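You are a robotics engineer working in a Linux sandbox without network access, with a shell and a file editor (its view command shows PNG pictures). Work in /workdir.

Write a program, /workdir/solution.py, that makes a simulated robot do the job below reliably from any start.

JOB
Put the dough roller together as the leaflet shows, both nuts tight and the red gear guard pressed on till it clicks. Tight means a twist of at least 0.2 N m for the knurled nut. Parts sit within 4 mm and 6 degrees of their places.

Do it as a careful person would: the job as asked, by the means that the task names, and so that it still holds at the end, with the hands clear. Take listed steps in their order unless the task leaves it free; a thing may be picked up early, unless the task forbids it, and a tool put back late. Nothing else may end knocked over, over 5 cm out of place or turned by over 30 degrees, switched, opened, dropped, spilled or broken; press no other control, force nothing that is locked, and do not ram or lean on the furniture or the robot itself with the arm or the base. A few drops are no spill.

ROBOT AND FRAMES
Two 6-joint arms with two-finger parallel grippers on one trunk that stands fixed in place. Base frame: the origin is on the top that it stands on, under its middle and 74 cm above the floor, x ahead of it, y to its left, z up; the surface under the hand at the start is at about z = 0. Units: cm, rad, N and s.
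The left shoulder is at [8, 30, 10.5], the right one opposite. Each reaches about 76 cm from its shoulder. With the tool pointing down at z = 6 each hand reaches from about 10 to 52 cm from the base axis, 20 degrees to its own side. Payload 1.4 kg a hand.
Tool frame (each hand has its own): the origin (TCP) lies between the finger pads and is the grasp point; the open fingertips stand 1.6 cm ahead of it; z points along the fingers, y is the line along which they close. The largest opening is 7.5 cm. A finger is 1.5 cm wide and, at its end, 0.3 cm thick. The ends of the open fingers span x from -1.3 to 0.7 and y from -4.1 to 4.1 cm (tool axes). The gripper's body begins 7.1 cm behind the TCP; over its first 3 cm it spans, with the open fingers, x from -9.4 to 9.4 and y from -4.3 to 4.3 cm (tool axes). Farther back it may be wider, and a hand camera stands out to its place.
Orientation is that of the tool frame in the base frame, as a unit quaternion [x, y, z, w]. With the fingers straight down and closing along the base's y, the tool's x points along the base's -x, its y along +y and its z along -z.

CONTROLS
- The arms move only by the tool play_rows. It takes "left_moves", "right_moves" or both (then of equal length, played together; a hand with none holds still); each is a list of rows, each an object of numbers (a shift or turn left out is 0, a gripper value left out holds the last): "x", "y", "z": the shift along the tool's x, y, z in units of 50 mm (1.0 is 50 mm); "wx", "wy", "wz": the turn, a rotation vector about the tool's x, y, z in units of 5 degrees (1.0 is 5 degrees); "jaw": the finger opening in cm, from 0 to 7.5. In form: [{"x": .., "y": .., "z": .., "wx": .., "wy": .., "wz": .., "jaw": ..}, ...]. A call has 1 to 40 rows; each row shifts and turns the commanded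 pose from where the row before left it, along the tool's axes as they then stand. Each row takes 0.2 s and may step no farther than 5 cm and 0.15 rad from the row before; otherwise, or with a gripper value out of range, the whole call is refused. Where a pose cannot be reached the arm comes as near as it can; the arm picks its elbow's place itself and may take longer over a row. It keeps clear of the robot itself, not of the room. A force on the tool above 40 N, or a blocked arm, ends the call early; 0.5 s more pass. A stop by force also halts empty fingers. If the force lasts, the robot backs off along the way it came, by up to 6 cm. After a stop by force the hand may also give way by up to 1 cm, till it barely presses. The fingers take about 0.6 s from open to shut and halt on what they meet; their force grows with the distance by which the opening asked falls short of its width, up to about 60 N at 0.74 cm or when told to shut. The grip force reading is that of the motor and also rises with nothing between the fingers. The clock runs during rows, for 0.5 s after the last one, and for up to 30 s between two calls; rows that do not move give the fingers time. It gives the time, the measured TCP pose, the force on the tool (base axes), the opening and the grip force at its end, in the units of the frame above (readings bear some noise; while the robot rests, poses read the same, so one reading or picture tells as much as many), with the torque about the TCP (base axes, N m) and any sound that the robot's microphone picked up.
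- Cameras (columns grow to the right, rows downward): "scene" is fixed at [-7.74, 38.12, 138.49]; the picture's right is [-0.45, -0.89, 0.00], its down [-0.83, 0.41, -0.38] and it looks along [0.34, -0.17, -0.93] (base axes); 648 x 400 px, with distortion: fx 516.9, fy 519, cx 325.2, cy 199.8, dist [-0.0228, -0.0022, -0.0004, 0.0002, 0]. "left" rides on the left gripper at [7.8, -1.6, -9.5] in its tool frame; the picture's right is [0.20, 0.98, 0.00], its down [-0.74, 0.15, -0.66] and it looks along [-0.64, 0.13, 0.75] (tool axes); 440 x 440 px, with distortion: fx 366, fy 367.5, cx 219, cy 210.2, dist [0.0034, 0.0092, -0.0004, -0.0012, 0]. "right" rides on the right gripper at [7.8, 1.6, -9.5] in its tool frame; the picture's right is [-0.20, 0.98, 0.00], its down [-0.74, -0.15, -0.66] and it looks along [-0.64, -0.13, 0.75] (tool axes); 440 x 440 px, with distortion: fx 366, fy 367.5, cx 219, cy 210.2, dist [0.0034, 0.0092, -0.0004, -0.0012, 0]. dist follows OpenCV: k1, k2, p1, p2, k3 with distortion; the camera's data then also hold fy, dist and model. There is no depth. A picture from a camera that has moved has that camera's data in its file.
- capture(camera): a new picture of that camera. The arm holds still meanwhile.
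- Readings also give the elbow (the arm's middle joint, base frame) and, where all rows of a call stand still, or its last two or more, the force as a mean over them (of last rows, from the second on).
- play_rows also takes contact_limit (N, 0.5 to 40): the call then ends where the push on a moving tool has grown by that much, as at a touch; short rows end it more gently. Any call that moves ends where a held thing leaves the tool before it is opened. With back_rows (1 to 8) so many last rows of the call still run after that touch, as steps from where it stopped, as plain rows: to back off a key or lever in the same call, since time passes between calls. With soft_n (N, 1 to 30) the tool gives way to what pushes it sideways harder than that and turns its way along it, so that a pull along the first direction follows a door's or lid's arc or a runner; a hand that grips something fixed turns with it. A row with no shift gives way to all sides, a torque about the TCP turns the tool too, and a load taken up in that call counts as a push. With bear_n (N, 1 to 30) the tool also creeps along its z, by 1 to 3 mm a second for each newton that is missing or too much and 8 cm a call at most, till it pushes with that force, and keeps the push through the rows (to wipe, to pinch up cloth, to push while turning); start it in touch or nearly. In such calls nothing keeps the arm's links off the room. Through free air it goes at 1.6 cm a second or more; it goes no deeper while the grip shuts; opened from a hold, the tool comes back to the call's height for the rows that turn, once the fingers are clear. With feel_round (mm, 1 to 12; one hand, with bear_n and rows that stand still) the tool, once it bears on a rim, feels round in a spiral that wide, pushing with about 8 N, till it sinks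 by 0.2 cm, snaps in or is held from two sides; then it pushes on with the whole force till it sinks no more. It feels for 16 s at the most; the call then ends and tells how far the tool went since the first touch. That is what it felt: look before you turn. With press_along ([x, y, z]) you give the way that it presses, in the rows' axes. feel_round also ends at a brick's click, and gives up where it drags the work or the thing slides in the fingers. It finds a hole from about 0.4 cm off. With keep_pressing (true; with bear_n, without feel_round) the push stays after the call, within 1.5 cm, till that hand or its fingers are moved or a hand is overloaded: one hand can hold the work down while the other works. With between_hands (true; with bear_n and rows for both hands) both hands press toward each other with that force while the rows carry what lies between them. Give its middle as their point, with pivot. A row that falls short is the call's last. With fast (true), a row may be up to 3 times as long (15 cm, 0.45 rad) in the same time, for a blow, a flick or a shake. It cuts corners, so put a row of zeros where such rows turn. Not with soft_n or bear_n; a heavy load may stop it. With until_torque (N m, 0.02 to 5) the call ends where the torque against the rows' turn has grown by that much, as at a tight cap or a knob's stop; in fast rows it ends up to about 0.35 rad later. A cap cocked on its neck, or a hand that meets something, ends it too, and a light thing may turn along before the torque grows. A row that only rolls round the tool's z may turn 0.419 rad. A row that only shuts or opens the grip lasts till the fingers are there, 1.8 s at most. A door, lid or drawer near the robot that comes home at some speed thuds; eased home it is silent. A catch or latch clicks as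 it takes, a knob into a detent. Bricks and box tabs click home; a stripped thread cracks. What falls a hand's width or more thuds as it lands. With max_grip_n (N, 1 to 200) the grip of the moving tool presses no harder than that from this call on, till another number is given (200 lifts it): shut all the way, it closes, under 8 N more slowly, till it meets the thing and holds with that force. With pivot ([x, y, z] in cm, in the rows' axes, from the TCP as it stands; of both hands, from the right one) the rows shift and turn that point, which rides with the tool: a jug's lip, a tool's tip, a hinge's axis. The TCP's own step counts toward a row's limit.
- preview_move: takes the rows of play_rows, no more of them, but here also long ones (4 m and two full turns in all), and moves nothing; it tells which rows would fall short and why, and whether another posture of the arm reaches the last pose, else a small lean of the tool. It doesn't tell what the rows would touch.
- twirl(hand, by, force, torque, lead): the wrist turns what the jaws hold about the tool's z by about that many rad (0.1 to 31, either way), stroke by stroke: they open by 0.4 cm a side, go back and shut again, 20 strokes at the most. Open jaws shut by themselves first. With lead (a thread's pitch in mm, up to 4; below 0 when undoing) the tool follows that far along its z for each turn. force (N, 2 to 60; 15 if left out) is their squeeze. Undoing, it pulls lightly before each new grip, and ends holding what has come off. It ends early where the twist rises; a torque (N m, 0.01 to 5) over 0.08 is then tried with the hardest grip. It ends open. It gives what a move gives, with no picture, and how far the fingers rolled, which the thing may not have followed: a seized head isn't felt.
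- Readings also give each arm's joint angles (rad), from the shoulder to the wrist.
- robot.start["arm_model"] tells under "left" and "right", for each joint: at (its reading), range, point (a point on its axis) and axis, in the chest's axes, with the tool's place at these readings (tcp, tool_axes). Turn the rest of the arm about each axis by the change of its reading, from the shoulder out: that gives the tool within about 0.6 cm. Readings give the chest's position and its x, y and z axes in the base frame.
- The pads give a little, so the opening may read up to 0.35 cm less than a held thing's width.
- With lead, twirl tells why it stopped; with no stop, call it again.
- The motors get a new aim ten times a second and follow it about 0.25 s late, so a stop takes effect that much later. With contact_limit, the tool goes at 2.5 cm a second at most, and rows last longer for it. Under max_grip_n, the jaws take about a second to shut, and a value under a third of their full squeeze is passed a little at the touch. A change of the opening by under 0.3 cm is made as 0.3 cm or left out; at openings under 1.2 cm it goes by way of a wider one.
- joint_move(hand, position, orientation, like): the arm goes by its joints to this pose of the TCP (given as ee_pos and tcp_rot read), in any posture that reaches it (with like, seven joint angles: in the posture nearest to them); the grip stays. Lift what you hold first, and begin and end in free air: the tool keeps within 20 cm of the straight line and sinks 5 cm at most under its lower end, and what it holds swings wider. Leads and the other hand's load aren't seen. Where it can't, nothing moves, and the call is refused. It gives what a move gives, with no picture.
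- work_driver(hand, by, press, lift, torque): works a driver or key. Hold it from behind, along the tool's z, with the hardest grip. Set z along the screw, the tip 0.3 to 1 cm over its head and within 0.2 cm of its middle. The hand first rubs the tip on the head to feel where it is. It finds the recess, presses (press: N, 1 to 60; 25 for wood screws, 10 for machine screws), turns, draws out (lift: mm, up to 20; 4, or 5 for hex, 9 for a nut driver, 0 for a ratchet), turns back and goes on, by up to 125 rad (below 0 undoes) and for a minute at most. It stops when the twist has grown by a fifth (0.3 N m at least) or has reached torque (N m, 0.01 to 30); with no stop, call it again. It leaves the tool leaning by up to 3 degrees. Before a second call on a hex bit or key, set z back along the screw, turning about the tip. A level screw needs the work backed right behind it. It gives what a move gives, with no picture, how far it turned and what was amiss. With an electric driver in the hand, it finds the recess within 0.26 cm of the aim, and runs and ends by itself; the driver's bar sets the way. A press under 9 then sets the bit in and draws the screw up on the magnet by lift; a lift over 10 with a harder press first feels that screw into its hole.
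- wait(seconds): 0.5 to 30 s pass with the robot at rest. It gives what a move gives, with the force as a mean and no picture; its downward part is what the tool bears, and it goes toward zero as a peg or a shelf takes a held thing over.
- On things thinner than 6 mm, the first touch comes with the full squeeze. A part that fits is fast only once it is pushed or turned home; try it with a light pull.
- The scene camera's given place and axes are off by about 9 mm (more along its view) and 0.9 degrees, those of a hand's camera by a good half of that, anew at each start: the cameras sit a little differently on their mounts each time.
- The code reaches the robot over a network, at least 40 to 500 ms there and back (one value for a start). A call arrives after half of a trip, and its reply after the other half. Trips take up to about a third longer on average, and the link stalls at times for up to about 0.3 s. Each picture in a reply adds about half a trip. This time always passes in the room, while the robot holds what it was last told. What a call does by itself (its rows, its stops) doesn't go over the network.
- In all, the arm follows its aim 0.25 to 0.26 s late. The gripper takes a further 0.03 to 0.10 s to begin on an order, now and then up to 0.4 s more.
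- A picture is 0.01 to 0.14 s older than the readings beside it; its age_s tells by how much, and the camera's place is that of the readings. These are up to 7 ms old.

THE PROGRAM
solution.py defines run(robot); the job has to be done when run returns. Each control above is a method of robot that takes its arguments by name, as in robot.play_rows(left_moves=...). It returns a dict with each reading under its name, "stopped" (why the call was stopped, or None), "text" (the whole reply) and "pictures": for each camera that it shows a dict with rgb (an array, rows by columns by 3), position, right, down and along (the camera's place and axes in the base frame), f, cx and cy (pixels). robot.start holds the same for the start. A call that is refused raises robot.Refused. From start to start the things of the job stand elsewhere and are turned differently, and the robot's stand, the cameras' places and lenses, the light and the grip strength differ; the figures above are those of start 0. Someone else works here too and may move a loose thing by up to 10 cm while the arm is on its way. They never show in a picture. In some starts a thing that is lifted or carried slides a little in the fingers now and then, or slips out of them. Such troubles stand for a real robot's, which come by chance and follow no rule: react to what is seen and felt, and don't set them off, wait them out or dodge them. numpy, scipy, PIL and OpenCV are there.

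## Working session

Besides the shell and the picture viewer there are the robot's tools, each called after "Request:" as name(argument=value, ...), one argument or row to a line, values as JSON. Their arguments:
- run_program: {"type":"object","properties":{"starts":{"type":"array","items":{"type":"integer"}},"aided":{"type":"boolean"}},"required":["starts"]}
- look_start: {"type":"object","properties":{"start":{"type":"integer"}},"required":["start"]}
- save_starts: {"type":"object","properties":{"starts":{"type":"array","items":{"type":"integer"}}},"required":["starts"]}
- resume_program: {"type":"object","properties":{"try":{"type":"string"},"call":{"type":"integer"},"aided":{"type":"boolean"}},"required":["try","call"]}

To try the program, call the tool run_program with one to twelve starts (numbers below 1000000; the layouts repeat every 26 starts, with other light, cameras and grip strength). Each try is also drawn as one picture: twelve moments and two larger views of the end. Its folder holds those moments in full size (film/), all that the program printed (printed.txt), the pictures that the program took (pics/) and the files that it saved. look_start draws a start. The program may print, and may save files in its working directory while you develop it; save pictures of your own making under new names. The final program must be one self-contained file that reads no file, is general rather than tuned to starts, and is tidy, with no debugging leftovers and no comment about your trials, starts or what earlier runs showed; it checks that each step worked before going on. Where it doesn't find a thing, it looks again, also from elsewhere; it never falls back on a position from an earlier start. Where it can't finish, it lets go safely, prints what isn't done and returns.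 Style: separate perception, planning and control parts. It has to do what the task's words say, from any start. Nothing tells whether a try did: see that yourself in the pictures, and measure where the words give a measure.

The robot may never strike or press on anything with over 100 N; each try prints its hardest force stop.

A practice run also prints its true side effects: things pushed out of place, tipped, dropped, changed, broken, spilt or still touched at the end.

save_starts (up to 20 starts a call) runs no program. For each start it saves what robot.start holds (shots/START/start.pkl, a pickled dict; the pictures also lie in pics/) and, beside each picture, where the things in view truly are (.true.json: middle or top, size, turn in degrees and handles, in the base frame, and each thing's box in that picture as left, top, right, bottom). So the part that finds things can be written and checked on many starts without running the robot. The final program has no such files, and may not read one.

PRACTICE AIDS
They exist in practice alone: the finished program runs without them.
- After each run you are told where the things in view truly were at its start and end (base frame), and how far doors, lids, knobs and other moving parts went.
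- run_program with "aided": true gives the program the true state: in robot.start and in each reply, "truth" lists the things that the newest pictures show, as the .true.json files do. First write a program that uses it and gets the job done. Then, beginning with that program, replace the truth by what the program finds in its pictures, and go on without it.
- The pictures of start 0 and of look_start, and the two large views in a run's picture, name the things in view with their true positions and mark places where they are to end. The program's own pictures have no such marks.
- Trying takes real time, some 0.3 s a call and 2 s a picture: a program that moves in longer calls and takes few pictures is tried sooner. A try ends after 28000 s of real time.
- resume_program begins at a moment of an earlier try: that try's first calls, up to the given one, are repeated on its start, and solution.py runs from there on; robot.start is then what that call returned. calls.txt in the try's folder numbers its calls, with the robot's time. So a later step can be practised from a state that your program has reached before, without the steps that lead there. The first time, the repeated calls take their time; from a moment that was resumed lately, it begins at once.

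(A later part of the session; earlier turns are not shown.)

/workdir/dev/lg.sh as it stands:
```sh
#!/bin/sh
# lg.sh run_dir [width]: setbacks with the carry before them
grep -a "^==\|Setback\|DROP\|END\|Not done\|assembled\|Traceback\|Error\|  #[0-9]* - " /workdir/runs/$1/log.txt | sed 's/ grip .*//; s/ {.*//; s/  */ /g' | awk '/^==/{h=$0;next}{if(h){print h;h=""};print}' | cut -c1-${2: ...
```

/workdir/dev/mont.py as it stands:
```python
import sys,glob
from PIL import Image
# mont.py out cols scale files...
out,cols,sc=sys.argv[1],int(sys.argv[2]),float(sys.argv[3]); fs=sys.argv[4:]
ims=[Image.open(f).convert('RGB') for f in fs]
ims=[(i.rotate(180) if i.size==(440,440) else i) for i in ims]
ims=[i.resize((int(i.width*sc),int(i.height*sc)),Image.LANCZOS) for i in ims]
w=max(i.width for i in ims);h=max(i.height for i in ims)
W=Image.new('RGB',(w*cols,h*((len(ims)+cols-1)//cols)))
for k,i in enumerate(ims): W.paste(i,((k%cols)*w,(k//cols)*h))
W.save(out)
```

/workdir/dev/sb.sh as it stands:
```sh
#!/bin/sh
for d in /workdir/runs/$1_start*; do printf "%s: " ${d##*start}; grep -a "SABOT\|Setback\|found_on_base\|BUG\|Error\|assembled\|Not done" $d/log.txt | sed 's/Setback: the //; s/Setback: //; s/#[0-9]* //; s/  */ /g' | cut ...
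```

Request:
run_program(
  starts=[135,109,161,153,67,94,70,74,77],
)

```text
start 135: the program ran to its end; ended at 3287 s after 1336 calls; force stops 0; side effects: none; picture: runs/044_start135/film.png
truly, at the start (base frame, cm): roller frame middle [56.4, 17.0, 6.9], turned 92.0 degrees; short bearing middle [35.5, 21.1, 1.2], turned 67.0 degrees; tall bearing middle [52.9, -1.5, 2.1], turned -175.0 degrees; bearing cap middle [18.2, 19.9, 0.6], turned -157.0 degrees; short bearing middle [28.9, 6.2, 1.2], turned 177.0 degrees; tall bearing middle [33.0, -29.5, 2.1], turned -87.0 degrees; bearing cap middle [16.7, 3.0, 0.6], turned -9.0 degrees; plain roll middle [38.2, 38.6, 4.6], turned -79.0 degrees; handwheel roll middle [46.7, 42.5, 4.6], turned -79.0 degrees; feed plate middle [24.7, -28.4, 0.9], turned 92.0 degrees; feed plate middle [50.2, -18.1, 1.6], turned 106.0 degrees; knurled nut middle [24.2, 17.0, 0.9], turned -66.0 degrees; knurled nut middle [37.9, 63.5, 0.9], turned 98.0 degrees; gear guard middle [26.3, 42.1, 6.0], turned -179.0 degrees; roll rest middle [42.6, 40.5, 2.4], turned -79.0 degrees; plate rest middle [39.2, -14.2, 0.6], turned -66.0 degrees
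truly, at the end (base frame, cm): roller frame middle [56.4, 16.9, 6.9], turned 92.0 degrees; short bearing middle [56.2, 22.8, 5.7], turned 92.0 degrees; tall bearing middle [56.8, 8.5, 9.0], turned -88.0 degrees; bearing cap middle [56.8, 8.5, 11.8], turned -88.0 degrees; tall bearing middle [56.2, 22.7, 9.0], turned -87.0 degrees; bearing cap middle [56.3, 22.7, 11.8], turned 92.0 degrees; plain roll middle [56.4, 16.7, 6.1], turned 92.0 degrees; handwheel roll middle [56.5, 14.3, 10.3], turned 93.0 degrees; feed plate middle [49.9, 15.5, 8.3], turned 92.0 degrees; feed plate middle [66.1, 16.0, 1.9], turned -90.0 degrees; knurled nut middle [58.7, 22.9, 13.2], turned -133.0 degrees; knurled nut middle [59.2, 8.7, 13.2], turned 5.0 degrees; gear guard middle [56.1, 25.8, 7.4], turned 92.0 degrees; roll rest middle [41.4, 40.2, 2.4], turned -79.0 degrees
GAVE UP

start 109: the program ran to its end; ended at 1988 s after 941 calls; force stops 0; side effects: none; picture: runs/044_start109/film.png
truly, at the start (base frame, cm): roller frame middle [56.4, 17.0, 6.9], turned 92.0 degrees; short bearing middle [35.5, 21.1, 1.2], turned 67.0 degrees; tall bearing middle [52.9, -1.5, 2.1], turned -175.0 degrees; bearing cap middle [18.2, 19.9, 0.6], turned -157.0 degrees; short bearing middle [28.9, 6.2, 1.2], turned 177.0 degrees; tall bearing middle [33.0, -29.5, 2.1], turned -87.0 degrees; bearing cap middle [16.7, 3.0, 0.6], turned -9.0 degrees; plain roll middle [38.2, 38.6, 4.6], turned -79.0 degrees; handwheel roll middle [46.7, 42.5, 4.6], turned -79.0 degrees; feed plate middle [24.7, -28.4, 0.9], turned 92.0 degrees; feed plate middle [50.2, -18.1, 1.6], turned 106.0 degrees; knurled nut middle [24.2, 17.0, 0.9], turned -66.0 degrees; knurled nut middle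 [37.9, 63.5, 0.9], turned 98.0 degrees; gear guard middle [26.3, 42.1, 6.0], turned -179.0 degrees; roll rest middle [42.6, 40.5, 2.4], turned -79.0 degrees; plate rest middle [39.2, -14.2, 0.6], turned -66.0 degrees
truly, at the end (base frame, cm): roller frame middle [56.4, 16.9, 6.9], turned 92.0 degrees; short bearing middle [56.1, 22.8, 5.7], turned 92.0 degrees; tall bearing middle [56.7, 8.6, 9.0], turned -88.0 degrees; bearing cap middle [56.7, 8.6, 11.8], turned 93.0 degrees; short bearing middle [56.6, 8.5, 5.7], turned -88.0 degrees; tall bearing middle [56.1, 22.8, 9.0], turned 92.0 degrees; bearing cap middle [56.2, 22.8, 11.8], turned 93.0 degrees; plain roll middle [56.3, 16.6, 6.1], turned 92.0 degrees; handwheel roll middle [56.5, 14.5, 10.3], turned 93.0 degrees; feed plate middle [49.8, 15.5, 8.3], turned -88.0 degrees; feed plate middle [62.9, 15.9, 8.3], turned -88.0 degrees; knurled nut middle [59.2, 8.7, 13.2], turned 123.0 degrees; knurled nut middle [58.7, 22.9, 13.2], turned 26.0 degrees; gear guard middle [56.1, 25.8, 7.4], turned 92.0 degrees; roll rest middle [41.6, 40.2, 2.4], turned -79.0 degrees

start 161: the program ran to its end; ended at 1818 s after 798 calls; force stops 0; side effects: none; picture: runs/044_start161/film.png
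truly, at the start (base frame, cm): roller frame middle [56.4, 17.0, 6.9], turned 92.0 degrees; short bearing middle [35.5, 21.1, 1.2], turned 67.0 degrees; tall bearing middle [52.9, -1.5, 2.1], turned -175.0 degrees; bearing cap middle [18.2, 19.9, 0.6], turned -157.0 degrees; short bearing middle [28.9, 6.2, 1.2], turned 177.0 degrees; tall bearing middle [33.0, -29.5, 2.1], turned -87.0 degrees; bearing cap middle [16.7, 3.0, 0.6], turned -9.0 degrees; plain roll middle [38.2, 38.6, 4.6], turned -79.0 degrees; handwheel roll middle [46.7, 42.5, 4.6], turned -79.0 degrees; feed plate middle [24.7, -28.4, 0.9], turned 92.0 degrees; feed plate middle [50.2, -18.1, 1.6], turned 106.0 degrees; knurled nut middle [24.2, 17.0, 0.9], turned -66.0 degrees; knurled nut middle [37.9, 63.5, 0.9], turned 98.0 degrees; gear guard middle [26.3, 42.1, 6.0], turned -179.0 degrees; roll rest middle [42.6, 40.5, 2.4], turned -79.0 degrees; plate rest middle [39.2, -14.2, 0.6], turned -66.0 degrees
truly, at the end (base frame, cm): roller frame middle [56.4, 16.9, 6.9], turned 92.0 degrees; short bearing middle [56.7, 8.5, 5.7], turned 92.0 degrees; tall bearing middle [56.7, 8.5, 9.0], turned -87.0 degrees; bearing cap middle [56.8, 8.5, 11.8], turned -88.0 degrees; short bearing middle [56.2, 22.8, 5.7], turned -88.0 degrees; tall bearing middle [56.2, 22.7, 9.0], turned 93.0 degrees; bearing cap middle [56.3, 22.7, 11.8], turned 92.0 degrees; plain roll middle [56.4, 16.6, 6.1], turned 92.0 degrees; handwheel roll middle [56.5, 14.3, 10.3], turned 93.0 degrees; feed plate middle [49.8, 15.5, 8.3], turned 92.0 degrees; feed plate middle [63.1, 15.8, 8.3], turned -88.0 degrees; knurled nut middle [58.7, 22.9, 13.2], turned -142.0 degrees; knurled nut middle [59.2, 8.7, 13.2], turned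 -4.0 degrees; gear guard middle [56.1, 25.8, 7.4], turned 92.0 degrees; roll rest middle [42.0, 40.2, 2.4], turned -79.0 degrees

start 153: the program ran to its end; ended at 1315 s after 515 calls; force stops 0; side effects: none; picture: runs/044_start153/film.png
truly, at the start (base frame, cm): roller frame middle [53.2, -19.1, 6.9], turned 101.0 degrees; short bearing middle [59.0, -40.9, 1.2], turned -84.0 degrees; tall bearing middle [30.4, -44.4, 2.1], turned 71.0 degrees; bearing cap middle [22.3, -12.1, 0.6], turned 117.0 degrees; short bearing middle [37.6, -31.2, 1.2], turned 126.0 degrees; bearing cap middle [17.6, -62.3, 0.6], turned 149.0 degrees; plain roll middle [42.1, 10.3, 4.6], turned -59.0 degrees; handwheel roll middle [48.7, 16.9, 4.6], turned -59.0 degrees; feed plate middle [30.1, -19.9, 0.9], turned -179.0 degrees; feed plate middle [41.6, -52.7, 0.9], turned -177.0 degrees; knurled nut middle [21.7, 25.9, 0.9], turned 165.0 degrees; knurled nut middle [29.3, 4.7, 0.9], turned 156.0 degrees; gear guard middle [19.9, 7.8, 6.0], turned 164.0 degrees; plate rest middle [44.6, -40.0, 0.6], turned -90.0 degrees; roll rest middle [45.5, 13.6, 2.4], turned -59.0 degrees; leaflet middle [76.5, -10.8, 13.3], turned -88.0 degrees
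truly, at the end (base frame, cm): roller frame middle [53.2, -19.1, 6.9], turned 101.0 degrees; tall bearing middle [54.9, -27.3, 9.0], turned 101.0 degrees; bearing cap middle [52.0, -13.4, 11.8], turned 101.0 degrees; tall bearing middle [52.1, -13.2, 9.0], turned 101.0 degrees; bearing cap middle [54.8, -27.3, 11.8], turned -79.0 degrees; plain roll middle [53.3, -19.1, 6.1], turned 101.0 degrees; handwheel roll middle [53.6, -21.3, 10.3], turned 101.0 degrees; feed plate middle [30.1, -19.9, 0.9], turned -179.0 degrees; feed plate middle [41.6, -52.7, 0.9], turned -177.0 degrees; knurled nut middle [65.8, -16.9, 0.9], turned 70.0 degrees; knurled nut middle [57.2, -26.8, 13.2], turned 72.0 degrees; gear guard middle [19.9, 7.8, 6.0], turned 164.0 degrees; plate rest middle [44.6, -40.0, 0.6], turned -90.0 degrees
GAVE UP

start 67: the program ran to its end; ended at 2352 s after 1290 calls; force stops 0; side effects: none; picture: runs/044_start67/film.png
truly, at the start (base frame, cm): roller frame middle [35.8, 28.1, 6.9], turned -91.0 degrees; short bearing middle [49.6, 18.3, 1.2], turned 85.0 degrees; tall bearing middle [16.2, -3.6, 2.1], turned 177.0 degrees; bearing cap middle [19.5, 15.3, 0.6], turned 4.0 degrees; short bearing middle [27.7, 8.9, 1.2], turned -82.0 degrees; tall bearing middle [22.7, 5.1, 2.1], turned 13.0 degrees; bearing cap middle [23.7, -14.9, 0.6], turned 136.0 degrees; plain roll middle [43.5, 54.8, 4.6], turned -107.0 degrees; handwheel roll middle [52.8, 54.3, 4.6], turned -107.0 degrees; feed plate middle [37.5, -16.9, 0.9], turned 157.0 degrees; feed plate middle [54.1, -6.1, 2.1], turned -76.0 degrees; knurled nut middle [34.4, 53.4, 0.9], turned -3.0 degrees; knurled nut middle [32.7, 48.5, 0.9], turned -89.0 degrees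; gear guard middle [19.3, 53.8, 6.0], turned -160.0 degrees; rolling pin middle [66.6, -33.0, 2.8], turned 0.0 degrees; roll rest middle [48.2, 54.4, 2.4], turned -107.0 degrees
truly, at the end (base frame, cm): roller frame middle [35.8, 28.0, 6.9], turned -91.0 degrees; tall bearing middle [35.9, 36.5, 9.0], turned -90.0 degrees; bearing cap middle [35.8, 36.3, 11.8], turned 90.0 degrees; tall bearing middle [35.8, 22.3, 9.0], turned 90.0 degrees; bearing cap middle [35.8, 22.2, 11.8], turned -90.0 degrees; plain roll middle [35.7, 28.3, 6.1], turned -90.0 degrees; handwheel roll middle [35.8, 30.7, 10.3], turned -90.0 degrees; feed plate middle [29.2, 29.3, 8.3], turned -91.0 degrees; feed plate middle [42.5, 29.2, 8.3], turned -90.0 degrees; knurled nut middle [33.2, 22.2, 13.2], turned -124.0 degrees; knurled nut middle [33.4, 36.4, 13.2], turned 149.0 degrees; gear guard middle [35.7, 19.1, 7.4], turned -90.0 degrees; roll rest middle [47.4, 54.5, 2.4], turned -106.0 degrees

start 94: the program ran to its end; ended at 1258 s after 547 calls; force stops 0; side effects: none; picture: runs/044_start94/film.png
truly, at the start (base frame, cm): roller frame middle [28.7, 10.2, 6.9], turned -87.0 degrees; short bearing middle [49.4, 8.3, 1.2], turned -24.0 degrees; tall bearing middle [6.5, -11.1, 2.1], turned -12.0 degrees; bearing cap middle [11.6, 11.7, 0.6], turned 55.0 degrees; short bearing middle [14.6, 1.8, 1.2], turned 48.0 degrees; tall bearing middle [18.5, -22.2, 2.1], turned 42.0 degrees; bearing cap middle [29.2, -27.8, 0.6], turned 126.0 degrees; plain roll middle [38.4, 33.4, 4.6], turned -77.0 degrees; handwheel roll middle [46.7, 37.6, 4.6], turned -77.0 degrees; feed plate middle [28.3, -17.5, 0.9], turned -93.0 degrees; feed plate middle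 [46.6, -10.6, 2.1], turned 61.0 degrees; knurled nut middle [16.0, 37.6, 0.9], turned 175.0 degrees; knurled nut middle [30.1, 54.7, 0.9], turned 12.0 degrees; gear guard middle [23.1, 34.9, 6.0], turned 96.0 degrees; plate rest middle [48.3, -12.2, 0.6], turned -100.0 degrees; roll rest middle [42.7, 35.5, 2.4], turned -77.0 degrees
truly, at the end (base frame, cm): roller frame middle [28.7, 10.2, 6.9], turned -87.0 degrees; bearing cap middle [28.4, 18.6, 11.8], turned 93.0 degrees; bearing cap middle [29.0, 4.4, 11.8], turned 93.0 degrees; plain roll middle [28.7, 10.3, 6.1], turned -87.0 degrees; handwheel roll middle [28.7, 12.7, 10.3], turned -87.0 degrees; feed plate middle [35.3, 11.8, 8.3], turned -87.0 degrees; feed plate middle [22.1, 11.0, 8.3], turned 93.0 degrees; knurled nut middle [26.5, 4.2, 13.2], turned -3.0 degrees; knurled nut middle [25.8, 18.4, 13.2], turned -28.0 degrees; gear guard middle [29.2, 1.3, 7.4], turned -87.0 degrees; roll rest middle [42.5, 35.4, 2.4], turned -77.0 degrees

start 70: the program ran to its end; ended at 1310 s after 571 calls; force stops 0; side effects: none; picture: runs/044_start70/film.png
truly, at the start (base frame, cm): roller frame middle [28.6, -21.2, 6.9], turned -90.0 degrees; short bearing middle [45.3, -16.8, 1.2], turned 137.0 degrees; tall bearing middle [44.6, -57.6, 2.1], turned 162.0 degrees; bearing cap middle [12.9, -15.7, 0.6], turned -96.0 degrees; short bearing middle [16.2, -37.6, 1.2], turned 69.0 degrees; tall bearing middle [26.7, -67.3, 2.1], turned -2.0 degrees; bearing cap middle [13.0, -68.0, 0.6], turned 23.0 degrees; plain roll middle [43.0, 1.8, 4.6], turned -73.0 degrees; handwheel roll middle [50.9, 6.7, 4.6], turned -73.0 degrees; feed plate middle [37.1, -46.0, 2.0], turned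 -24.0 degrees; feed plate middle [55.2, -47.0, 1.7], turned 143.0 degrees; knurled nut middle [10.2, -2.1, 0.9], turned -150.0 degrees; knurled nut middle [29.2, -5.5, 0.9], turned 131.0 degrees; gear guard middle [21.9, 6.7, 6.0], turned 133.0 degrees; roll rest middle [47.1, 4.2, 2.4], turned -73.0 degrees; plate rest middle [43.0, -42.6, 0.6], turned -84.0 degrees
truly, at the end (base frame, cm): roller frame middle [28.6, -21.2, 6.9], turned -90.0 degrees; tall bearing middle [28.7, -27.2, 9.0], turned 90.0 degrees; bearing cap middle [28.6, -13.0, 11.8], turned -90.0 degrees; tall bearing middle [28.7, -12.8, 9.0], turned 90.0 degrees; bearing cap middle [28.7, -27.0, 11.8], turned 90.0 degrees; plain roll middle [28.7, -21.2, 6.1], turned -90.0 degrees; handwheel roll middle [28.7, -18.8, 10.3], turned -90.0 degrees; feed plate middle [35.3, -19.9, 8.3], turned 90.0 degrees; feed plate middle [22.1, -19.9, 8.3], turned 90.0 degrees; knurled nut middle [26.1, -12.9, 13.2], turned 142.0 degrees; knurled nut middle [26.1, -27.1, 13.2], turned -36.0 degrees; gear guard middle [28.6, -30.1, 7.4], turned -90.0 degrees; plate rest middle [43.0, -42.6, 0.6], turned -84.0 degrees

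start 74: the program ran to its end; ended at 1630 s after 599 calls; force stops 0; side effects: none; picture: runs/044_start74/film.png
truly, at the start (base frame, cm): roller frame middle [36.6, 18.3, 6.9], turned -90.0 degrees; short bearing middle [10.9, -4.5, 1.2], turned -176.0 degrees; tall bearing middle [20.4, 10.6, 2.1], turned -168.0 degrees; bearing cap middle [40.9, -27.8, 0.6], turned 25.0 degrees; short bearing middle [42.7, -0.5, 1.2], turned -37.0 degrees; tall bearing middle [19.8, -17.5, 2.1], turned 23.0 degrees; bearing cap middle [32.3, -4.1, 0.6], turned 51.0 degrees; plain roll middle [34.0, 42.6, 4.6], turned -91.0 degrees; handwheel roll middle [43.0, 44.7, 4.6], turned -91.0 degrees; feed plate middle [58.5, 13.3, 0.9], turned 110.0 degrees; feed plate middle [57.3, -8.5, 0.9], turned -105.0 degrees; knurled nut middle [54.1, 49.4, 0.9], turned -95.0 degrees; knurled nut middle [26.3, 35.4, 0.9], turned -20.0 degrees; gear guard middle [21.2, 22.9, 6.0], turned -7.0 degrees; roll rest middle [38.6, 43.6, 2.4], turned -91.0 degrees; plate rest middle [44.6, -10.0, 0.6], turned -90.0 degrees
truly, at the end (base frame, cm): roller frame middle [36.7, 18.3, 6.9], turned -90.0 degrees; tall bearing middle [36.7, 26.6, 9.0], turned -91.0 degrees; bearing cap middle [36.6, 12.5, 11.8], turned -90.0 degrees; tall bearing middle [36.6, 12.3, 9.0], turned 89.0 degrees; bearing cap middle [36.6, 26.6, 11.8], turned 89.0 degrees; plain roll middle [36.6, 18.5, 6.1], turned -90.0 degrees; handwheel roll middle [36.7, 20.7, 10.3], turned -91.0 degrees; feed plate middle [30.0, 19.6, 8.3], turned 90.0 degrees; feed plate middle [43.3, 19.4, 8.3], turned -90.0 degrees; knurled nut middle [34.1, 12.4, 13.2], turned 133.0 degrees; knurled nut middle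 [34.2, 26.6, 13.2], turned -105.0 degrees; gear guard middle [36.6, 9.4, 7.4], turned -90.0 degrees; roll rest middle [38.6, 43.6, 2.4], turned -91.0 degrees

start 77: the program ran to its end; ended at 1521 s after 629 calls; force stops 0; side effects: none; picture: runs/044_start77/film.png
truly, at the start (base frame, cm): roller frame middle [18.2, 12.2, 6.9], turned 179.0 degrees; short bearing middle [51.1, 29.4, 1.2], turned -140.0 degrees; tall bearing middle [26.4, -15.8, 2.1], turned -80.0 degrees; bearing cap middle [38.9, 7.1, 0.6], turned -89.0 degrees; short bearing middle [32.5, 28.3, 1.2], turned -22.0 degrees; tall bearing middle [47.9, -12.3, 2.1], turned -130.0 degrees; bearing cap middle [31.7, -7.7, 0.6], turned 177.0 degrees; plain roll middle [34.3, 54.2, 4.6], turned -85.0 degrees; handwheel roll middle [43.1, 57.2, 4.6], turned -85.0 degrees; feed plate middle [41.4, 19.2, 0.9], turned -88.0 degrees; feed plate middle [57.6, -4.1, 0.9], turned -106.0 degrees; knurled nut middle [15.2, 42.3, 0.9], turned 40.0 degrees; knurled nut middle [34.5, 20.4, 0.9], turned -57.0 degrees; gear guard middle [56.1, 52.0, 6.0], turned -32.0 degrees; roll rest middle [38.8, 55.6, 2.4], turned -85.0 degrees; rolling pin middle [66.6, -33.0, 2.8], turned 0.0 degrees
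truly, at the end (base frame, cm): roller frame middle [18.3, 12.3, 6.9], turned 179.0 degrees; tall bearing middle [12.4, 12.3, 9.0], turned -1.0 degrees; bearing cap middle [12.5, 12.4, 11.8], turned 179.0 degrees; tall bearing middle [26.7, 12.1, 9.0], turned -1.0 degrees; bearing cap middle [26.7, 12.2, 11.8], turned 179.0 degrees; plain roll middle [18.5, 12.3, 6.1], turned 179.0 degrees; handwheel roll middle [20.8, 12.1, 10.3], turned 179.0 degrees; feed plate middle [19.4, 5.6, 8.3], turned 179.0 degrees; feed plate middle [19.6, 18.8, 8.3], turned 179.0 degrees; knurled nut middle [26.6, 14.6, 13.2], turned 31.0 degrees; knurled nut middle [12.5, 14.9, 13.2], turned 131.0 degrees; gear guard middle [9.4, 12.4, 7.4], turned 179.0 degrees; roll rest middle [38.4, 55.5, 2.4], turned -85.0 degrees
```

```bash
cd /workdir && sh dev/sb.sh 044; for s in 135 153 67; do echo; sh dev/lg.sh 044_start$s 140; done
```

```text
109:  short bearing slipped out of the fingers; short bearing is not where the hand expects it; nut is not to be seen on the frame; The dough roller is assembled.;
135:  guard does not click; plate is not where the hand expects it; plate slipped out of the fingers; plate is not to be seen on the frame; found_on_base False; no plate is to be found; found_on_base False; no plate is to be found; found_on_base False; no plate is to be found; found_on_base False; no plate is to be found; found_on_base False; no plate is to be found; found_on_base False; no plate is to be found; found_on_base False; no plate is to be found; found_on_base False; no plate is to be found; found_on_base False; no plate is to be found; found_on_base False; no plate is to be found; found_on_base False; no plate is to be found; found_on_base False; no plate is to be found; Not done: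 gave up (dev);
153:  nut is not to be seen on the frame;15x no way to bring the nut to its place; Not done: gave up (dev);
161:  tall bearing is not where the hand expects it; handwheel roll slipped out of the fingers; The dough roller is assembled.;
67:  cap slipped out of the fingers;8x nut does not get tight; plate is not where the hand expects it; plate is not where it was; The dough roller is assembled.;
70:  nut does not get tight; The dough roller is assembled.;
74:  short bearing is not where the hand expects it; handwheel roll slipped out of the fingers; The dough roller is assembled.;
77:  cap does not go in; The dough roller is assembled.;
94:  The dough roller is assembled.;

== #647 t1388 carry guard left cost 17.0 final from [ 26.6 42.1 0.1 -178.5 0.4] to [56.7 26.1 1.4 92.2 0. ]
Setback: the guard does not click
== #845 t1892 carry plate right cost 24.9 stop from [ 50.4 -18.1 0.6 106.3 17.3] to [ 36. 2. -0. -141.6 0. ]
Setback: the plate is not where the hand expects it
 #850 - plate [ 50.4 -18.1 0.6 106.3 17.3]
== #852 t1927 carry plate right cost 25.3 stop from [ 59.8 -21.3 -0. -76.1 0.5] to [38. 6. -0. 44.5 0. ]
 #860 DROP plate [38.2 6.1 4.6 44.3 1.5] in frame [ -9. 19.2 4.6 -47.9 1.5]
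Setback: the plate slipped out of the fingers
== #865 t1982 carry plate left cost 18.6 final from [ 38.7 5.9 0.1 -133.2 0.3] to [ 63.6 16.1 7.6 -87.8 0. ]
 #914 - plate [63.6 16.4 7.7 92.4 0.9]
Setback: the plate is not to be seen on the frame
== #924 hunt plate
Setback: no plate is to be found
== #955 hunt plate
Setback: no plate is to be found
== #994 hunt plate
Setback: no plate is to be found
== #1029 hunt plate
Setback: no plate is to be found
== #1064 hunt plate
Setback: no plate is to be found
== #1096 hunt plate
Setback: no plate is to be found
== #1132 hunt plate
Setback: no plate is to be found
== #1169 hunt plate
Setback: no plate is to be found
== #1204 hunt plate
Setback: no plate is to be found
== #1240 hunt plate
Setback: no plate is to be found
== #1277 hunt plate
Setback: no plate is to be found
== #1311 hunt plate
Setback: no plate is to be found
Not done: gave up (dev)
END calls 1336 pics 458 t 3287.4 cpu 574

== #405 t886 carry nut right cost 7.1 final from [ 20.7 26.9 0.3 -113.9 1.5] to [ 54.5 -12.9 12.4 -158.8 0. ]
 #430 - nut [ 54.7 -13.1 13. 101.3 0.2]
Setback: the nut is not to be seen on the frame
Setback: no way to bring the nut to its place
Setback: no way to bring the nut to its place
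Setback: no way to bring the nut to its place
Setback: no way to bring the nut to its place
Setback: no way to bring the nut to its place
Setback: no way to bring the nut to its place
Setback: no way to bring the nut to its place
Setback: no way to bring the nut to its place
Setback: no way to bring the nut to its place
Setback: no way to bring the nut to its place
Setback: no way to bring the nut to its place
Setback: no way to bring the nut to its place
Setback: no way to bring the nut to its place
Setback: no way to bring the nut to its place
Setback: no way to bring the nut to its place
Not done: gave up (dev)
END calls 515 pics 178 t 1314.6 cpu 365

== #196 t449 carry cap left cost 3.2 final from [ 23. -15.4 0.6 136.5 0.9] to [ 35.5 22.4 11.2 -90.6 0. ]
 #207 DROP cap [ 30.3 -8.1 7.1 164.7 0.9] in frame [ 37.7 -4.8 7.1 -104.7 0.9]
Setback: the cap slipped out of the fingers
 #210 - cap [ 30.3 -8.1 0. 164.7 0.9]
== #259 t571 tighten left 42
Setback: the nut does not get tight
== #363 t838 tighten left 42
Setback: the nut does not get tight
== #451 t946 tighten left 42
Setback: the nut does not get tight
== #539 t1055 tighten left 42
Setback: the nut does not get tight
== #627 t1166 tighten left 42
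Setback: the nut does not get tight
== #715 t1278 tighten left 42
Setback: the nut does not get tight
== #803 t1390 tighten left 42
Setback: the nut does not get tight
== #891 t1502 tighten left 42
Setback: the nut does not get tight
== #1214 t2155 carry plate right cost 9.3 stop from [ 55.2 -3.6 3.7 104.3 7.2] to [34. 0. -0. 70.2 0. ]
Setback: the plate is not where the hand expects it
 #1243 - plate [ 57.7 -0. 5.1 108.4 9.8]
Setback: the plate is not where it was
== #1269 t2306 carry plate left cost 2.7 final from [ 29.8 5.6 0.2 -45.6 1.2] to [ 42.2 29.4 7.6 -90.2 0. ]
The dough roller is assembled.
END calls 1290 pics 318 t 2352.1 cpu 333
```

```bash
cd /workdir && awk '/^== #259 /,/^== #451 /' runs/044_start67/log.txt | grep -av "max_grip_n" | sed 's/  */ /g; s/{.*}//; s/STOP:row \([0-9]*\)[^[]*/STOP\1 /' | cut -c1-130 | head -64; awk '/^== #891 /,/^== #1214 /' runs/044_start67/log.txt | grep -a "off_seat\|^==" | sed 's/  */ /g' | cut -c1-60 | head -30
```

```text
== #259 t571 tighten left 42
 #262 frame l 0.71/202 [ 34.6 29.8 -1.2 -89.8 1.7]
 #262 thing nut True 0.76/332 [ 32.8 36.8 12.9 -89.7 0.5]
 off_seat [ 0.4 1.1 1.9 -0. 1.8]
 #264 l  [33.61, 36.36, 14.99] F [2.5, 0.3, -0.2] M [-0.03, 0.15, 0.06] o 2.54 
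 #265 l  [33.55, 36.46, 15.02] F [0.8, 0.5, 1.6] M [0.01, -0.03, 0.03] o 2.54 
 #270 frame l 0.75/197 [ 35.2 29.5 -0.3 -90.6 0.2]
 #270 thing nut True 0.74/332 [ 33. 36.6 13. -90.6 0.8]
 off_seat [ 0.1 0.2 0.9 -0. 0.6]
 #272 l  [33.59, 36.32, 15.21] F [3.0, 0.4, 2.0] M [-0.05, 0.09, 0.05] o 2.57 
 #273 l  [33.55, 36.31, 15.25] F [4.0, 0.5, 0.9] M [-0.11, -0.04, 0.07] o 2.57 
 #278 frame l 0.75/200 [ 35.1 29.6 -0.5 -90.4 0.3]
 #278 thing nut True 0.75/332 [ 33. 36.6 12.9 -90.4 0.7]
 off_seat [ 0.1 0.4 1. -0. 0.9]
 #280 l  [33.58, 36.28, 15.12] F [-2.3, -0.3, -0.8] M [-0.04, -0.48, -0.05] o 2.6 
 #281 l  [33.59, 36.35, 15.18] F [2.7, -0.3, -0.1] M [0.01, 0.01, 0.06] o 2.6 
 #286 frame l 0.75/196 [ 35.2 29.5 -0.3 -90.6 0.2]
 #286 thing nut True 0.75/332 [ 33. 36.6 12.9 -90.6 0.5]
 off_seat [ 0.1 0.2 0.8 -0. 0.4]
 #288 l  [33.53, 36.36, 15.22] F [-0.8, 0.9, -0.3] M [0.05, -0.41, 0.07] o 2.62 
 #289 l  [33.59, 36.26, 15.25] F [1.5, 0.5, 0.1] M [-0.11, -0.27, 0.07] o 2.62 
 #294 frame l 0.75/194 [ 35.3 29.5 -0.2 -90.6 0.2]
 #294 thing nut True 0.73/332 [ 33. 36.6 12.8 -90.6 0.6]
 off_seat [ 0. 0.1 0.7 -0. 0.4]
 #296 l  [33.58, 36.34, 15.19] F [3.2, 0.5, 0.9] M [-0.12, 0.04, 0.09] o 2.59 
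 #297 l  [33.55, 36.37, 15.22] F [3.7, 0.9, 1.3] M [-0.08, -0.13, 0.06] o 2.58 
 #302 frame l 0.73/198 [ 35. 29.6 -0.6 -90.5 0.4]
 #302 thing nut True 0.72/332 [ 33. 36.6 12.7 -90.5 0.4]
 off_seat [ 0.2 0.5 1. -0. 0.8]
 #304 l  [33.61, 36.28, 15.09] F [4.9, 0.0, 1.3] M [-0.09, 0.13, 0.09] o 2.54 
 #305 l  [33.55, 36.43, 15.09] F [-0.4, 0.9, 0.1] M [0.03, -0.28, 0.04] o 2.54 
 #310 frame l 0.75/197 [ 35.1 29.5 -0.4 -90.5 0. ]
 #310 thing nut True 0.74/332 [ 33. 36.5 12.7 -90.5 0.3]
 off_seat [ 0.1 0.3 0.7 -0. 0.3]
 #312 l  [33.57, 36.33, 15.1] F [0.0, -0.4, 0.0] M [-0.03, -0.21, 0.06] o 2.54 
 #313 l  [33.57, 36.27, 15.17] F [2.2, 0.3, 0.2] M [-0.08, -0.23, 0.06] o 2.54 
 #318 frame l 0.76/196 [ 35.2 29.6 -0.3 -90.6 0.3]
 #318 thing nut True 0.73/332 [ 33. 36.6 12.6 -90.6 0.5]
 off_seat [ 0.1 0.2 0.5 -0. 0.3]
 #320 l  [33.59, 36.4, 15.23] F [2.6, 0.7, 3.1] M [-0.06, 0.22, 0.07] o 2.54 
 #321 l  [33.59, 36.45, 15.24] F [1.1, 0.0, 2.8] M [0.01, -0.14, 0.05] o 2.54 
 #326 frame l 0.70/211 [ 34.8 29.7 -0.9 -90. 1.7]
 #326 thing nut True 0.75/332 [ 32.9 36.6 12.4 -90. 0.2]
 off_seat [ 0.4 1. 1.2 -0. 1.7]
 #328 l  STOP30 [33.71, 36.58, 14.79] F [0.2, 0.6, 0.7] M [-0.07, -0.05, -0.08] o 2.54 
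 #332 frame l 0.74/199 [ 34.9 29.6 -0.8 -90.3 0.9]
 #332 thing nut True 0.75/332 [ 33. 36.6 12.5 -90.3 0.4]
 off_seat [ 0.3 0.7 0.9 -0. 1.2]
 #334 l  STOP3 [33.54, 37.03, 15.75] F [-0.5, -0.3, -0.5] M [0.09, -0.05, -0.13] o 2.62 
 #338 frame l 0.76/195 [ 35.2 29.6 -0.4 -90.5 0.1]
 #338 thing nut True 0.71/332 [ 33. 36.6 12.6 -90.5 0.5]
 off_seat [ 0.1 0.3 0.5 -0. 0.5]
 #340 l  STOP3 [33.57, 37.06, 15.77] F [1.1, 0.2, 2.0] M [-0.06, 0.23, 0.0] o 2.59 
 #344 frame l 0.70/199 [ 34.5 29.7 -1.3 -90. 2.3]
 #344 thing nut False 0.32/274 [ 31.6 37.1 11.4 -90. 2.3]
 off_seat None
 #346 l  STOP2 [33.56, 37.07, 15.43] F [2.5, 0.6, 1.8] M [-0.02, 0.13, -0.02] o 2.56 
 #350 frame l 0.73/196 [ 34.7 29.7 -1.1 -90.1 1.5]
 #350 thing nut True 0.74/332 [ 32.9 36.6 12.4 -90.1 0.4]
 off_seat [ 0.4 1. 1.3 -0. 1.7]
 #352 l  STOP2 [33.56, 37.01, 15.49] F [1.4, 0.7, 1.4] M [-0.01, 0.19, -0.1] o 2.56 
 #356 frame l 0.75/196 [ 35.1 29.6 -0.5 -90.5 0.3]
 #356 thing nut True 0.74/332 [ 33. 36.6 12.5 -90.5 0.6]
 off_seat [ 0.2 0.4 0.7 -0. 0.8]
== #891 t1502 tighten left 42
 off_seat [0.2 0.7 1. 0. 0.7]
 off_seat [ 0.3 0.6 0.9 -0. 1.1]
 off_seat [ 0.2 0.6 0.9 -0. 0.9]
 off_seat [0.2 0.5 0.7 0. 0.9]
 off_seat [ 0.2 0.5 0.8 -0. 0.9]
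 off_seat [ 0.2 0.4 0.7 -0. 0.7]
 off_seat [ 0.4 1. 1.2 -0. 1.7]
 off_seat [ 0.2 0.7 0.9 -0. 0.8]
 off_seat [ 0.1 0.2 0.4 -0. 0.3]
 off_seat [ 0.5 1.2 1.4 -0. 2.1]
 off_seat [ 0.1 0.4 0.6 -0. 0.6]
 off_seat [ 0.1 0.2 0.4 -0. 0.3]
 off_seat [ 0.1 0.2 0.4 -0. 0.4]
 off_seat [ 0.1 0.1 0.4 -0. 0.3]
== #979 t1614 tighten left 42
 off_seat [ 0.5 1.1 1.4 -0. 1.8]
 off_seat [ 0.2 0.5 0.7 -0. 0.8]
 off_seat [ 0.3 0.6 0.9 -0. 1. ]
 off_seat [ 0.1 0.2 0.4 -0. 0.3]
 off_seat [ 0. 0. 0. -0. 0.2]
== #1013 t1664 carry nut left cost 2.8 final from [ 34.4 54.
 off_seat [-0.1 0. 0.7 0. 0.5]
== #1032 t1699 tighten left 42
 off_seat [ 0.1 -0. 0.7 -0. 0.4]
 off_seat [ 0.1 -0. 0.6 0. 0.2]
 off_seat [ 0.1 -0. 0.6 0. 0.3]
 off_seat [ 0.1 -0. 0.5 -0. 0.1]
 off_seat [ 0.1 -0. 0.4 0. 0.2]
 off_seat [ 0. -0. 0.4 0. 0.1]
```

```bash
cd /workdir && awk '/^== #405 /,/Setback/' runs/044_start153/log.txt | sed 's/  */ /g' | cut -c1-170; echo; grep -a -B32 "nut is not to be seen" runs/044_start109/log.txt | sed 's/  */ /g' | cut -c1-170
```

```text
== #405 t886 carry nut right cost 7.1 final from [ 20.7 26.9 0.3 -113.9 1.5] to [ 54.5 -12.9 12.4 -158.8 0. ] grip [ 0.7 0. 2.1 173.9 0. -46.6] 2.7
 #407 thing nut True 0.77/365 [ 21.5 26.6 0.9 -113.9 1.7]
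 #410 r {'max_grip_n': 200} [21.08, 26.11, 2.96] F [-1.5, -1.0, 0.3] M [0.0, -0.03, -0.03] o 2.56 
 #411 felt miss [-0.02 -0.19 -0.47] [-0.2 -0.9 -1.1]
 #412 held True 0.76/290 [ 0.57 0. 1.84 -173.98 0.01 46.02]
 #414 held True 0.74/291 [ 0.57 0. 1.84 -173.98 0.01 46.02]
 off z14.2 [ 0.39 -0.22 0.66] 0.8deg frame 0.63/97 F [-1.4 -0.3 -1.2]
 #416 held True 0.71/291 [ 0.57 0. 1.84 -173.98 0.01 46.02]
 off z14.2 [ 0.05 0.04 -0.42] 0.7deg frame 0.70/98 F [5.6 2.3 1.6]
 #417 tap 
 #418 held True 0.71/290 [ 0.57 0. 1.84 -173.98 0.01 46.02]
 off z13.0 [-0.29 -0.13 0.77] 0.8deg frame 0.69/98 F [2.4 1.1 2.1]
 #419 tap 
 #420 held True 0.71/291 [ 0.57 0. 1.84 -173.98 0.01 46.02]
 off z13.0 [ 0.02 -0.08 0.36] 0.5deg frame 0.73/103 F [ 1.7 0.4 -0.5]
 #423 r {} [54.52, -12.72, 16.19] F [-0.3, 0.2, -0.4] M [0.04, 0.02, -0.02] o 3.55 {'heard': 'thud'}
 #425 r {'seconds': 1.2} [54.59, -12.74, 18.15] F [0.1, 0.3, 0.3] M [0.02, -0.02, -0.03] o 3.55 
 #426 frame r 0.58/170 [ 53.5 -20.3 0.1 101.1 0.2]
 #426 thing nut False 0.12/316 [ 54.5 -12.9 13.1 101.1 0.2]
 off_seat None
 #428 frame r 0.59/917 [ 53.5 -20.4 -0.1 101.1 0.3]
 #428 thing nut False 0.39/338 [ 54.6 -13. 13. 101.1 0.3]
 off_seat None
 #430 frame r 0.66/396 [ 53.6 -20.5 -0. 101.3 0.2]
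 #430 thing nut False 0.16/349 [ 54.7 -13.1 13. 101.3 0.2]
 off_seat None
 #430 - nut [ 54.7 -13.1 13. 101.3 0.2]
Setback: the nut is not to be seen on the frame

 #320 held True 0.64/236 [ 0.75 0. 2.09 168.98 0. -62.01]
 off z14.2 [-0.29 0.03 1.44] 0.3deg frame 0.60/78 F [-7.6 -0.3 -3.9]
 #322 held True 0.65/236 [ 0.75 0. 2.09 168.98 0. -62.01]
 off z14.2 [-0.08 -0.06 -0.63] 0.6deg frame 0.67/96 F [ 3.5 -0.1 2.4]
 #324 held True 0.66/237 [ 0.75 0. 2.09 168.98 0. -62.01]
 off z14.2 [-0.07 0.05 0.09] 0.3deg frame 0.58/102 F [ 2.7 -0.2 0.4]
 #325 tap 
 #326 held True 0.66/236 [ 0.74 -0. 2.05 169.59 0.03 -60.16]
 off z13.0 [ 0.14 -0.1 0.8 ] 2.3deg frame 0.68/126 F [ 2.7 -0.9 1.5]
 #327 tap 
 #328 held True 0.65/236 [ 0.74 -0. 2.05 169.59 0.03 -60.16]
 off z13.0 [ 0.1 -0.02 0.81] 2.3deg frame 0.70/126 F [-1.2 0.4 0.2]
 #329 tap 0.6
 #330 held True 0.64/236 [ 0.74 -0. 2.05 169.59 0.03 -60.16]
 off z13.0 [-0.03 0.12 0.83] 2.4deg frame 0.66/100 F [ 2.6 -0.4 1.1]
 #331 tap 
 #332 held True 0.65/236 [ 0.74 -0. 2.05 169.59 0.03 -60.16]
 off z13.0 [0.03 0.01 0.8 ] 2.3deg frame 0.69/98 F [ 5.5 -1.3 1.6]
 #333 tap 
 #334 held True 0.65/236 [ 0.74 -0. 2.05 169.59 0.03 -60.16]
 off z13.0 [-0.04 0.01 0.24] 1.2deg frame 0.71/105 F [ 3.4 -1.4 -0.2]
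 #339 r {'seconds': 1.2} [18.13, -56.44, 23.93] F [0.1, -0.4, -0.6] M [0.0, 0.0, -0.01] o 3.23 
 #340 frame l 0.56/163 [56.9 15.8 -0. 91.5 0.3]
 #340 thing nut False 0.16/369 [59.2 23. 13. 91.5 0.3]
 off_seat None
 #342 frame l 0.64/906 [56.7 15.8 -0.2 91.5 0.1]
 #342 thing nut False 0.17/350 [59. 23. 12.8 91.5 0.1]
 off_seat None
 #344 frame l 0.59/821 [56.8 15.6 -0.1 91.4 0.1]
 #344 thing nut False 0.19/336 [59.1 22.8 12.9 91.4 0.1]
 off_seat None
 #344 - nut [59.1 22.8 12.9 91.4 0.1]
Setback: the nut is not to be seen on the frame
```

```bash
cd /workdir && python dev/mont.py /tmp/m.jpg 3 0.6 runs/044_start67/ov/262.jpg runs/044_start153/ov/418.jpg runs/044_start153/ov/420.jpg runs/044_start109/ov/332.jpg runs/044_start109/ov/334.jpg runs/044_start109/ov/340.jpg; sed -n '419,424p' runs/044_start153/calls.txt; sed -n '333,339p' runs/044_start109/calls.txt; cat src/e_calibration.py
```

```text
419 920.9 s play_rows
420 921.0 s capture
421 923.8 s play_rows
422 924.7 s play_rows
423 926.0 s play_rows
424 927.0 s play_rows
333 733.5 s play_rows
334 733.6 s capture
335 736.3 s play_rows
336 737.0 s play_rows
337 738.2 s play_rows
338 739.2 s play_rows
339 740.9 s wait


# ======================================================================================
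# Perception: where the hands truly are
# ======================================================================================

@dataclass(eq=False)
class View:
    """The frame's pose in the tool's axes at some joint readings. `place` is where the frame stood, if it may have moved since."""
    side: str
    posture: np.ndarray
    seen: np.ndarray
    weight: np.ndarray
    place: np.ndarray = None


class Calibration:
    """Learns each arm's joint offsets and the shift of its foot from its camera's views of the frame."""

    SPREAD = np.r_[np.array([0.6, 0.7, 0.5, 2.0, 1.3, 2.6]) * DEG, 0.45, 0.3, 0.12]
    FRAME_SPREAD = np.array([0.3, 0.3, 1.5 * DEG])
    TOOL_SAG = pose((-0.12, 0.0, -0.15))
    PIVOT = pose((0, 0, 8))
    SLOP = np.diag(np.r_[[0.06] * 3, [0.1 * DEG] * 3] ** 2)

    def __init__(self):
        self.errors = {side: np.zeros(9) for side in SIDES}
        self.start_over(np.eye(4))

    def start_over(self, frame):
        """Begins anew from the pose at which the frame has been found."""
        self.found_at, self.frame_error, self.views = np.array([*frame[:2, 3], yaw_of(frame)]), np.zeros(3), []

    def true_tool(self, side, q, errors=None):
        errors = self.errors[side] if errors is None else errors
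        return pose(errors[6:]) @ tool_at(side, q + errors[:6]) @ self.TOOL_SAG

    def posture(self, side, T):
        """The joint readings at which the tool truly has this pose (or these poses)."""
        errors = self.errors[side]
        return posture_for(side, pose(-errors[6:]) @ T @ inv(self.TOOL_SAG)) - errors[:6]

    def doubt_frame(self):
        """The frame may have been pushed: the views so far still tell about the arms, but new ones are to find its place."""
        for view in self.recent:
            view.place = self.frame
        self.found_at, self.frame_error = self.found_at + self.frame_error, np.zeros(3)

    def is_sound(self, side):
        return sum(view.side == side for view in self.views) >= 3 and len(self.recent) >= 2

    @property
    def recent(self):
        return [view for view in self.views if view.place is None]

    @property
    def frame(self):
        return flat_pose(*self.found_at + self.frame_error)

    def add(self, side, q, seen, information):
        """Takes in the frame's pose in the tool's axes, as seen at the joint readings q. Of many views from
        nearly one posture, only the newest counts."""
        spread = np.linalg.inv(carried(information, self.PIVOT) + np.eye(6)) + self.SLOP
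        self.views = [view for view in self.views if view.side != side or np.abs(view.posture - q).max() > 4 * DEG]
        self.views.append(View(side, q, seen @ self.PIVOT, np.linalg.cholesky(np.linalg.inv(spread)).T))
        self.solve()

    def solve(self):
        sides, postures, seen, weights = (np.array([getattr(view, name) for view in self.views])
                                          for name in ('side', 'posture', 'seen', 'weight'))
        recent = np.array([view.place is None for view in self.views])
        from_frame = np.array([np.eye(4) if view.place is None else inv(view.place @ self.PIVOT) for view in self.views])

        def misfit(x):
            tools = np.zeros_like(seen)
            for side, errors in zip(SIDES, x[:18].reshape(2, 9) * self.SPREAD):
                tools[sides == side] = self.true_tool(side, postures[sides == side], errors)
            from_frame[recent] = inv(flat_pose(*self.found_at + x[18:] * self.FRAME_SPREAD) @ self.PIVOT)
            D = from_frame @ tools @ seen
            steps = np.c_[D[:, :3, 3], Rotation.from_matrix(D[:, :3, :3]).as_rotvec()]
            return np.r_[np.einsum('nij,nj->ni', weights, steps).ravel(), x]

        x = np.r_[np.concatenate([self.errors[side] / self.SPREAD for side in SIDES]), self.frame_error / self.FRAME_SPREAD]
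        for loss in ('linear', 'soft_l1'):
            x = least_squares(misfit, x, loss=loss, f_scale=2.5, max_nfev=10).x
        self.errors = dict(zip(SIDES, x[:18].reshape(2, 9) * self.SPREAD))
        self.frame_error = x[18:] * self.FRAME_SPREAD
```

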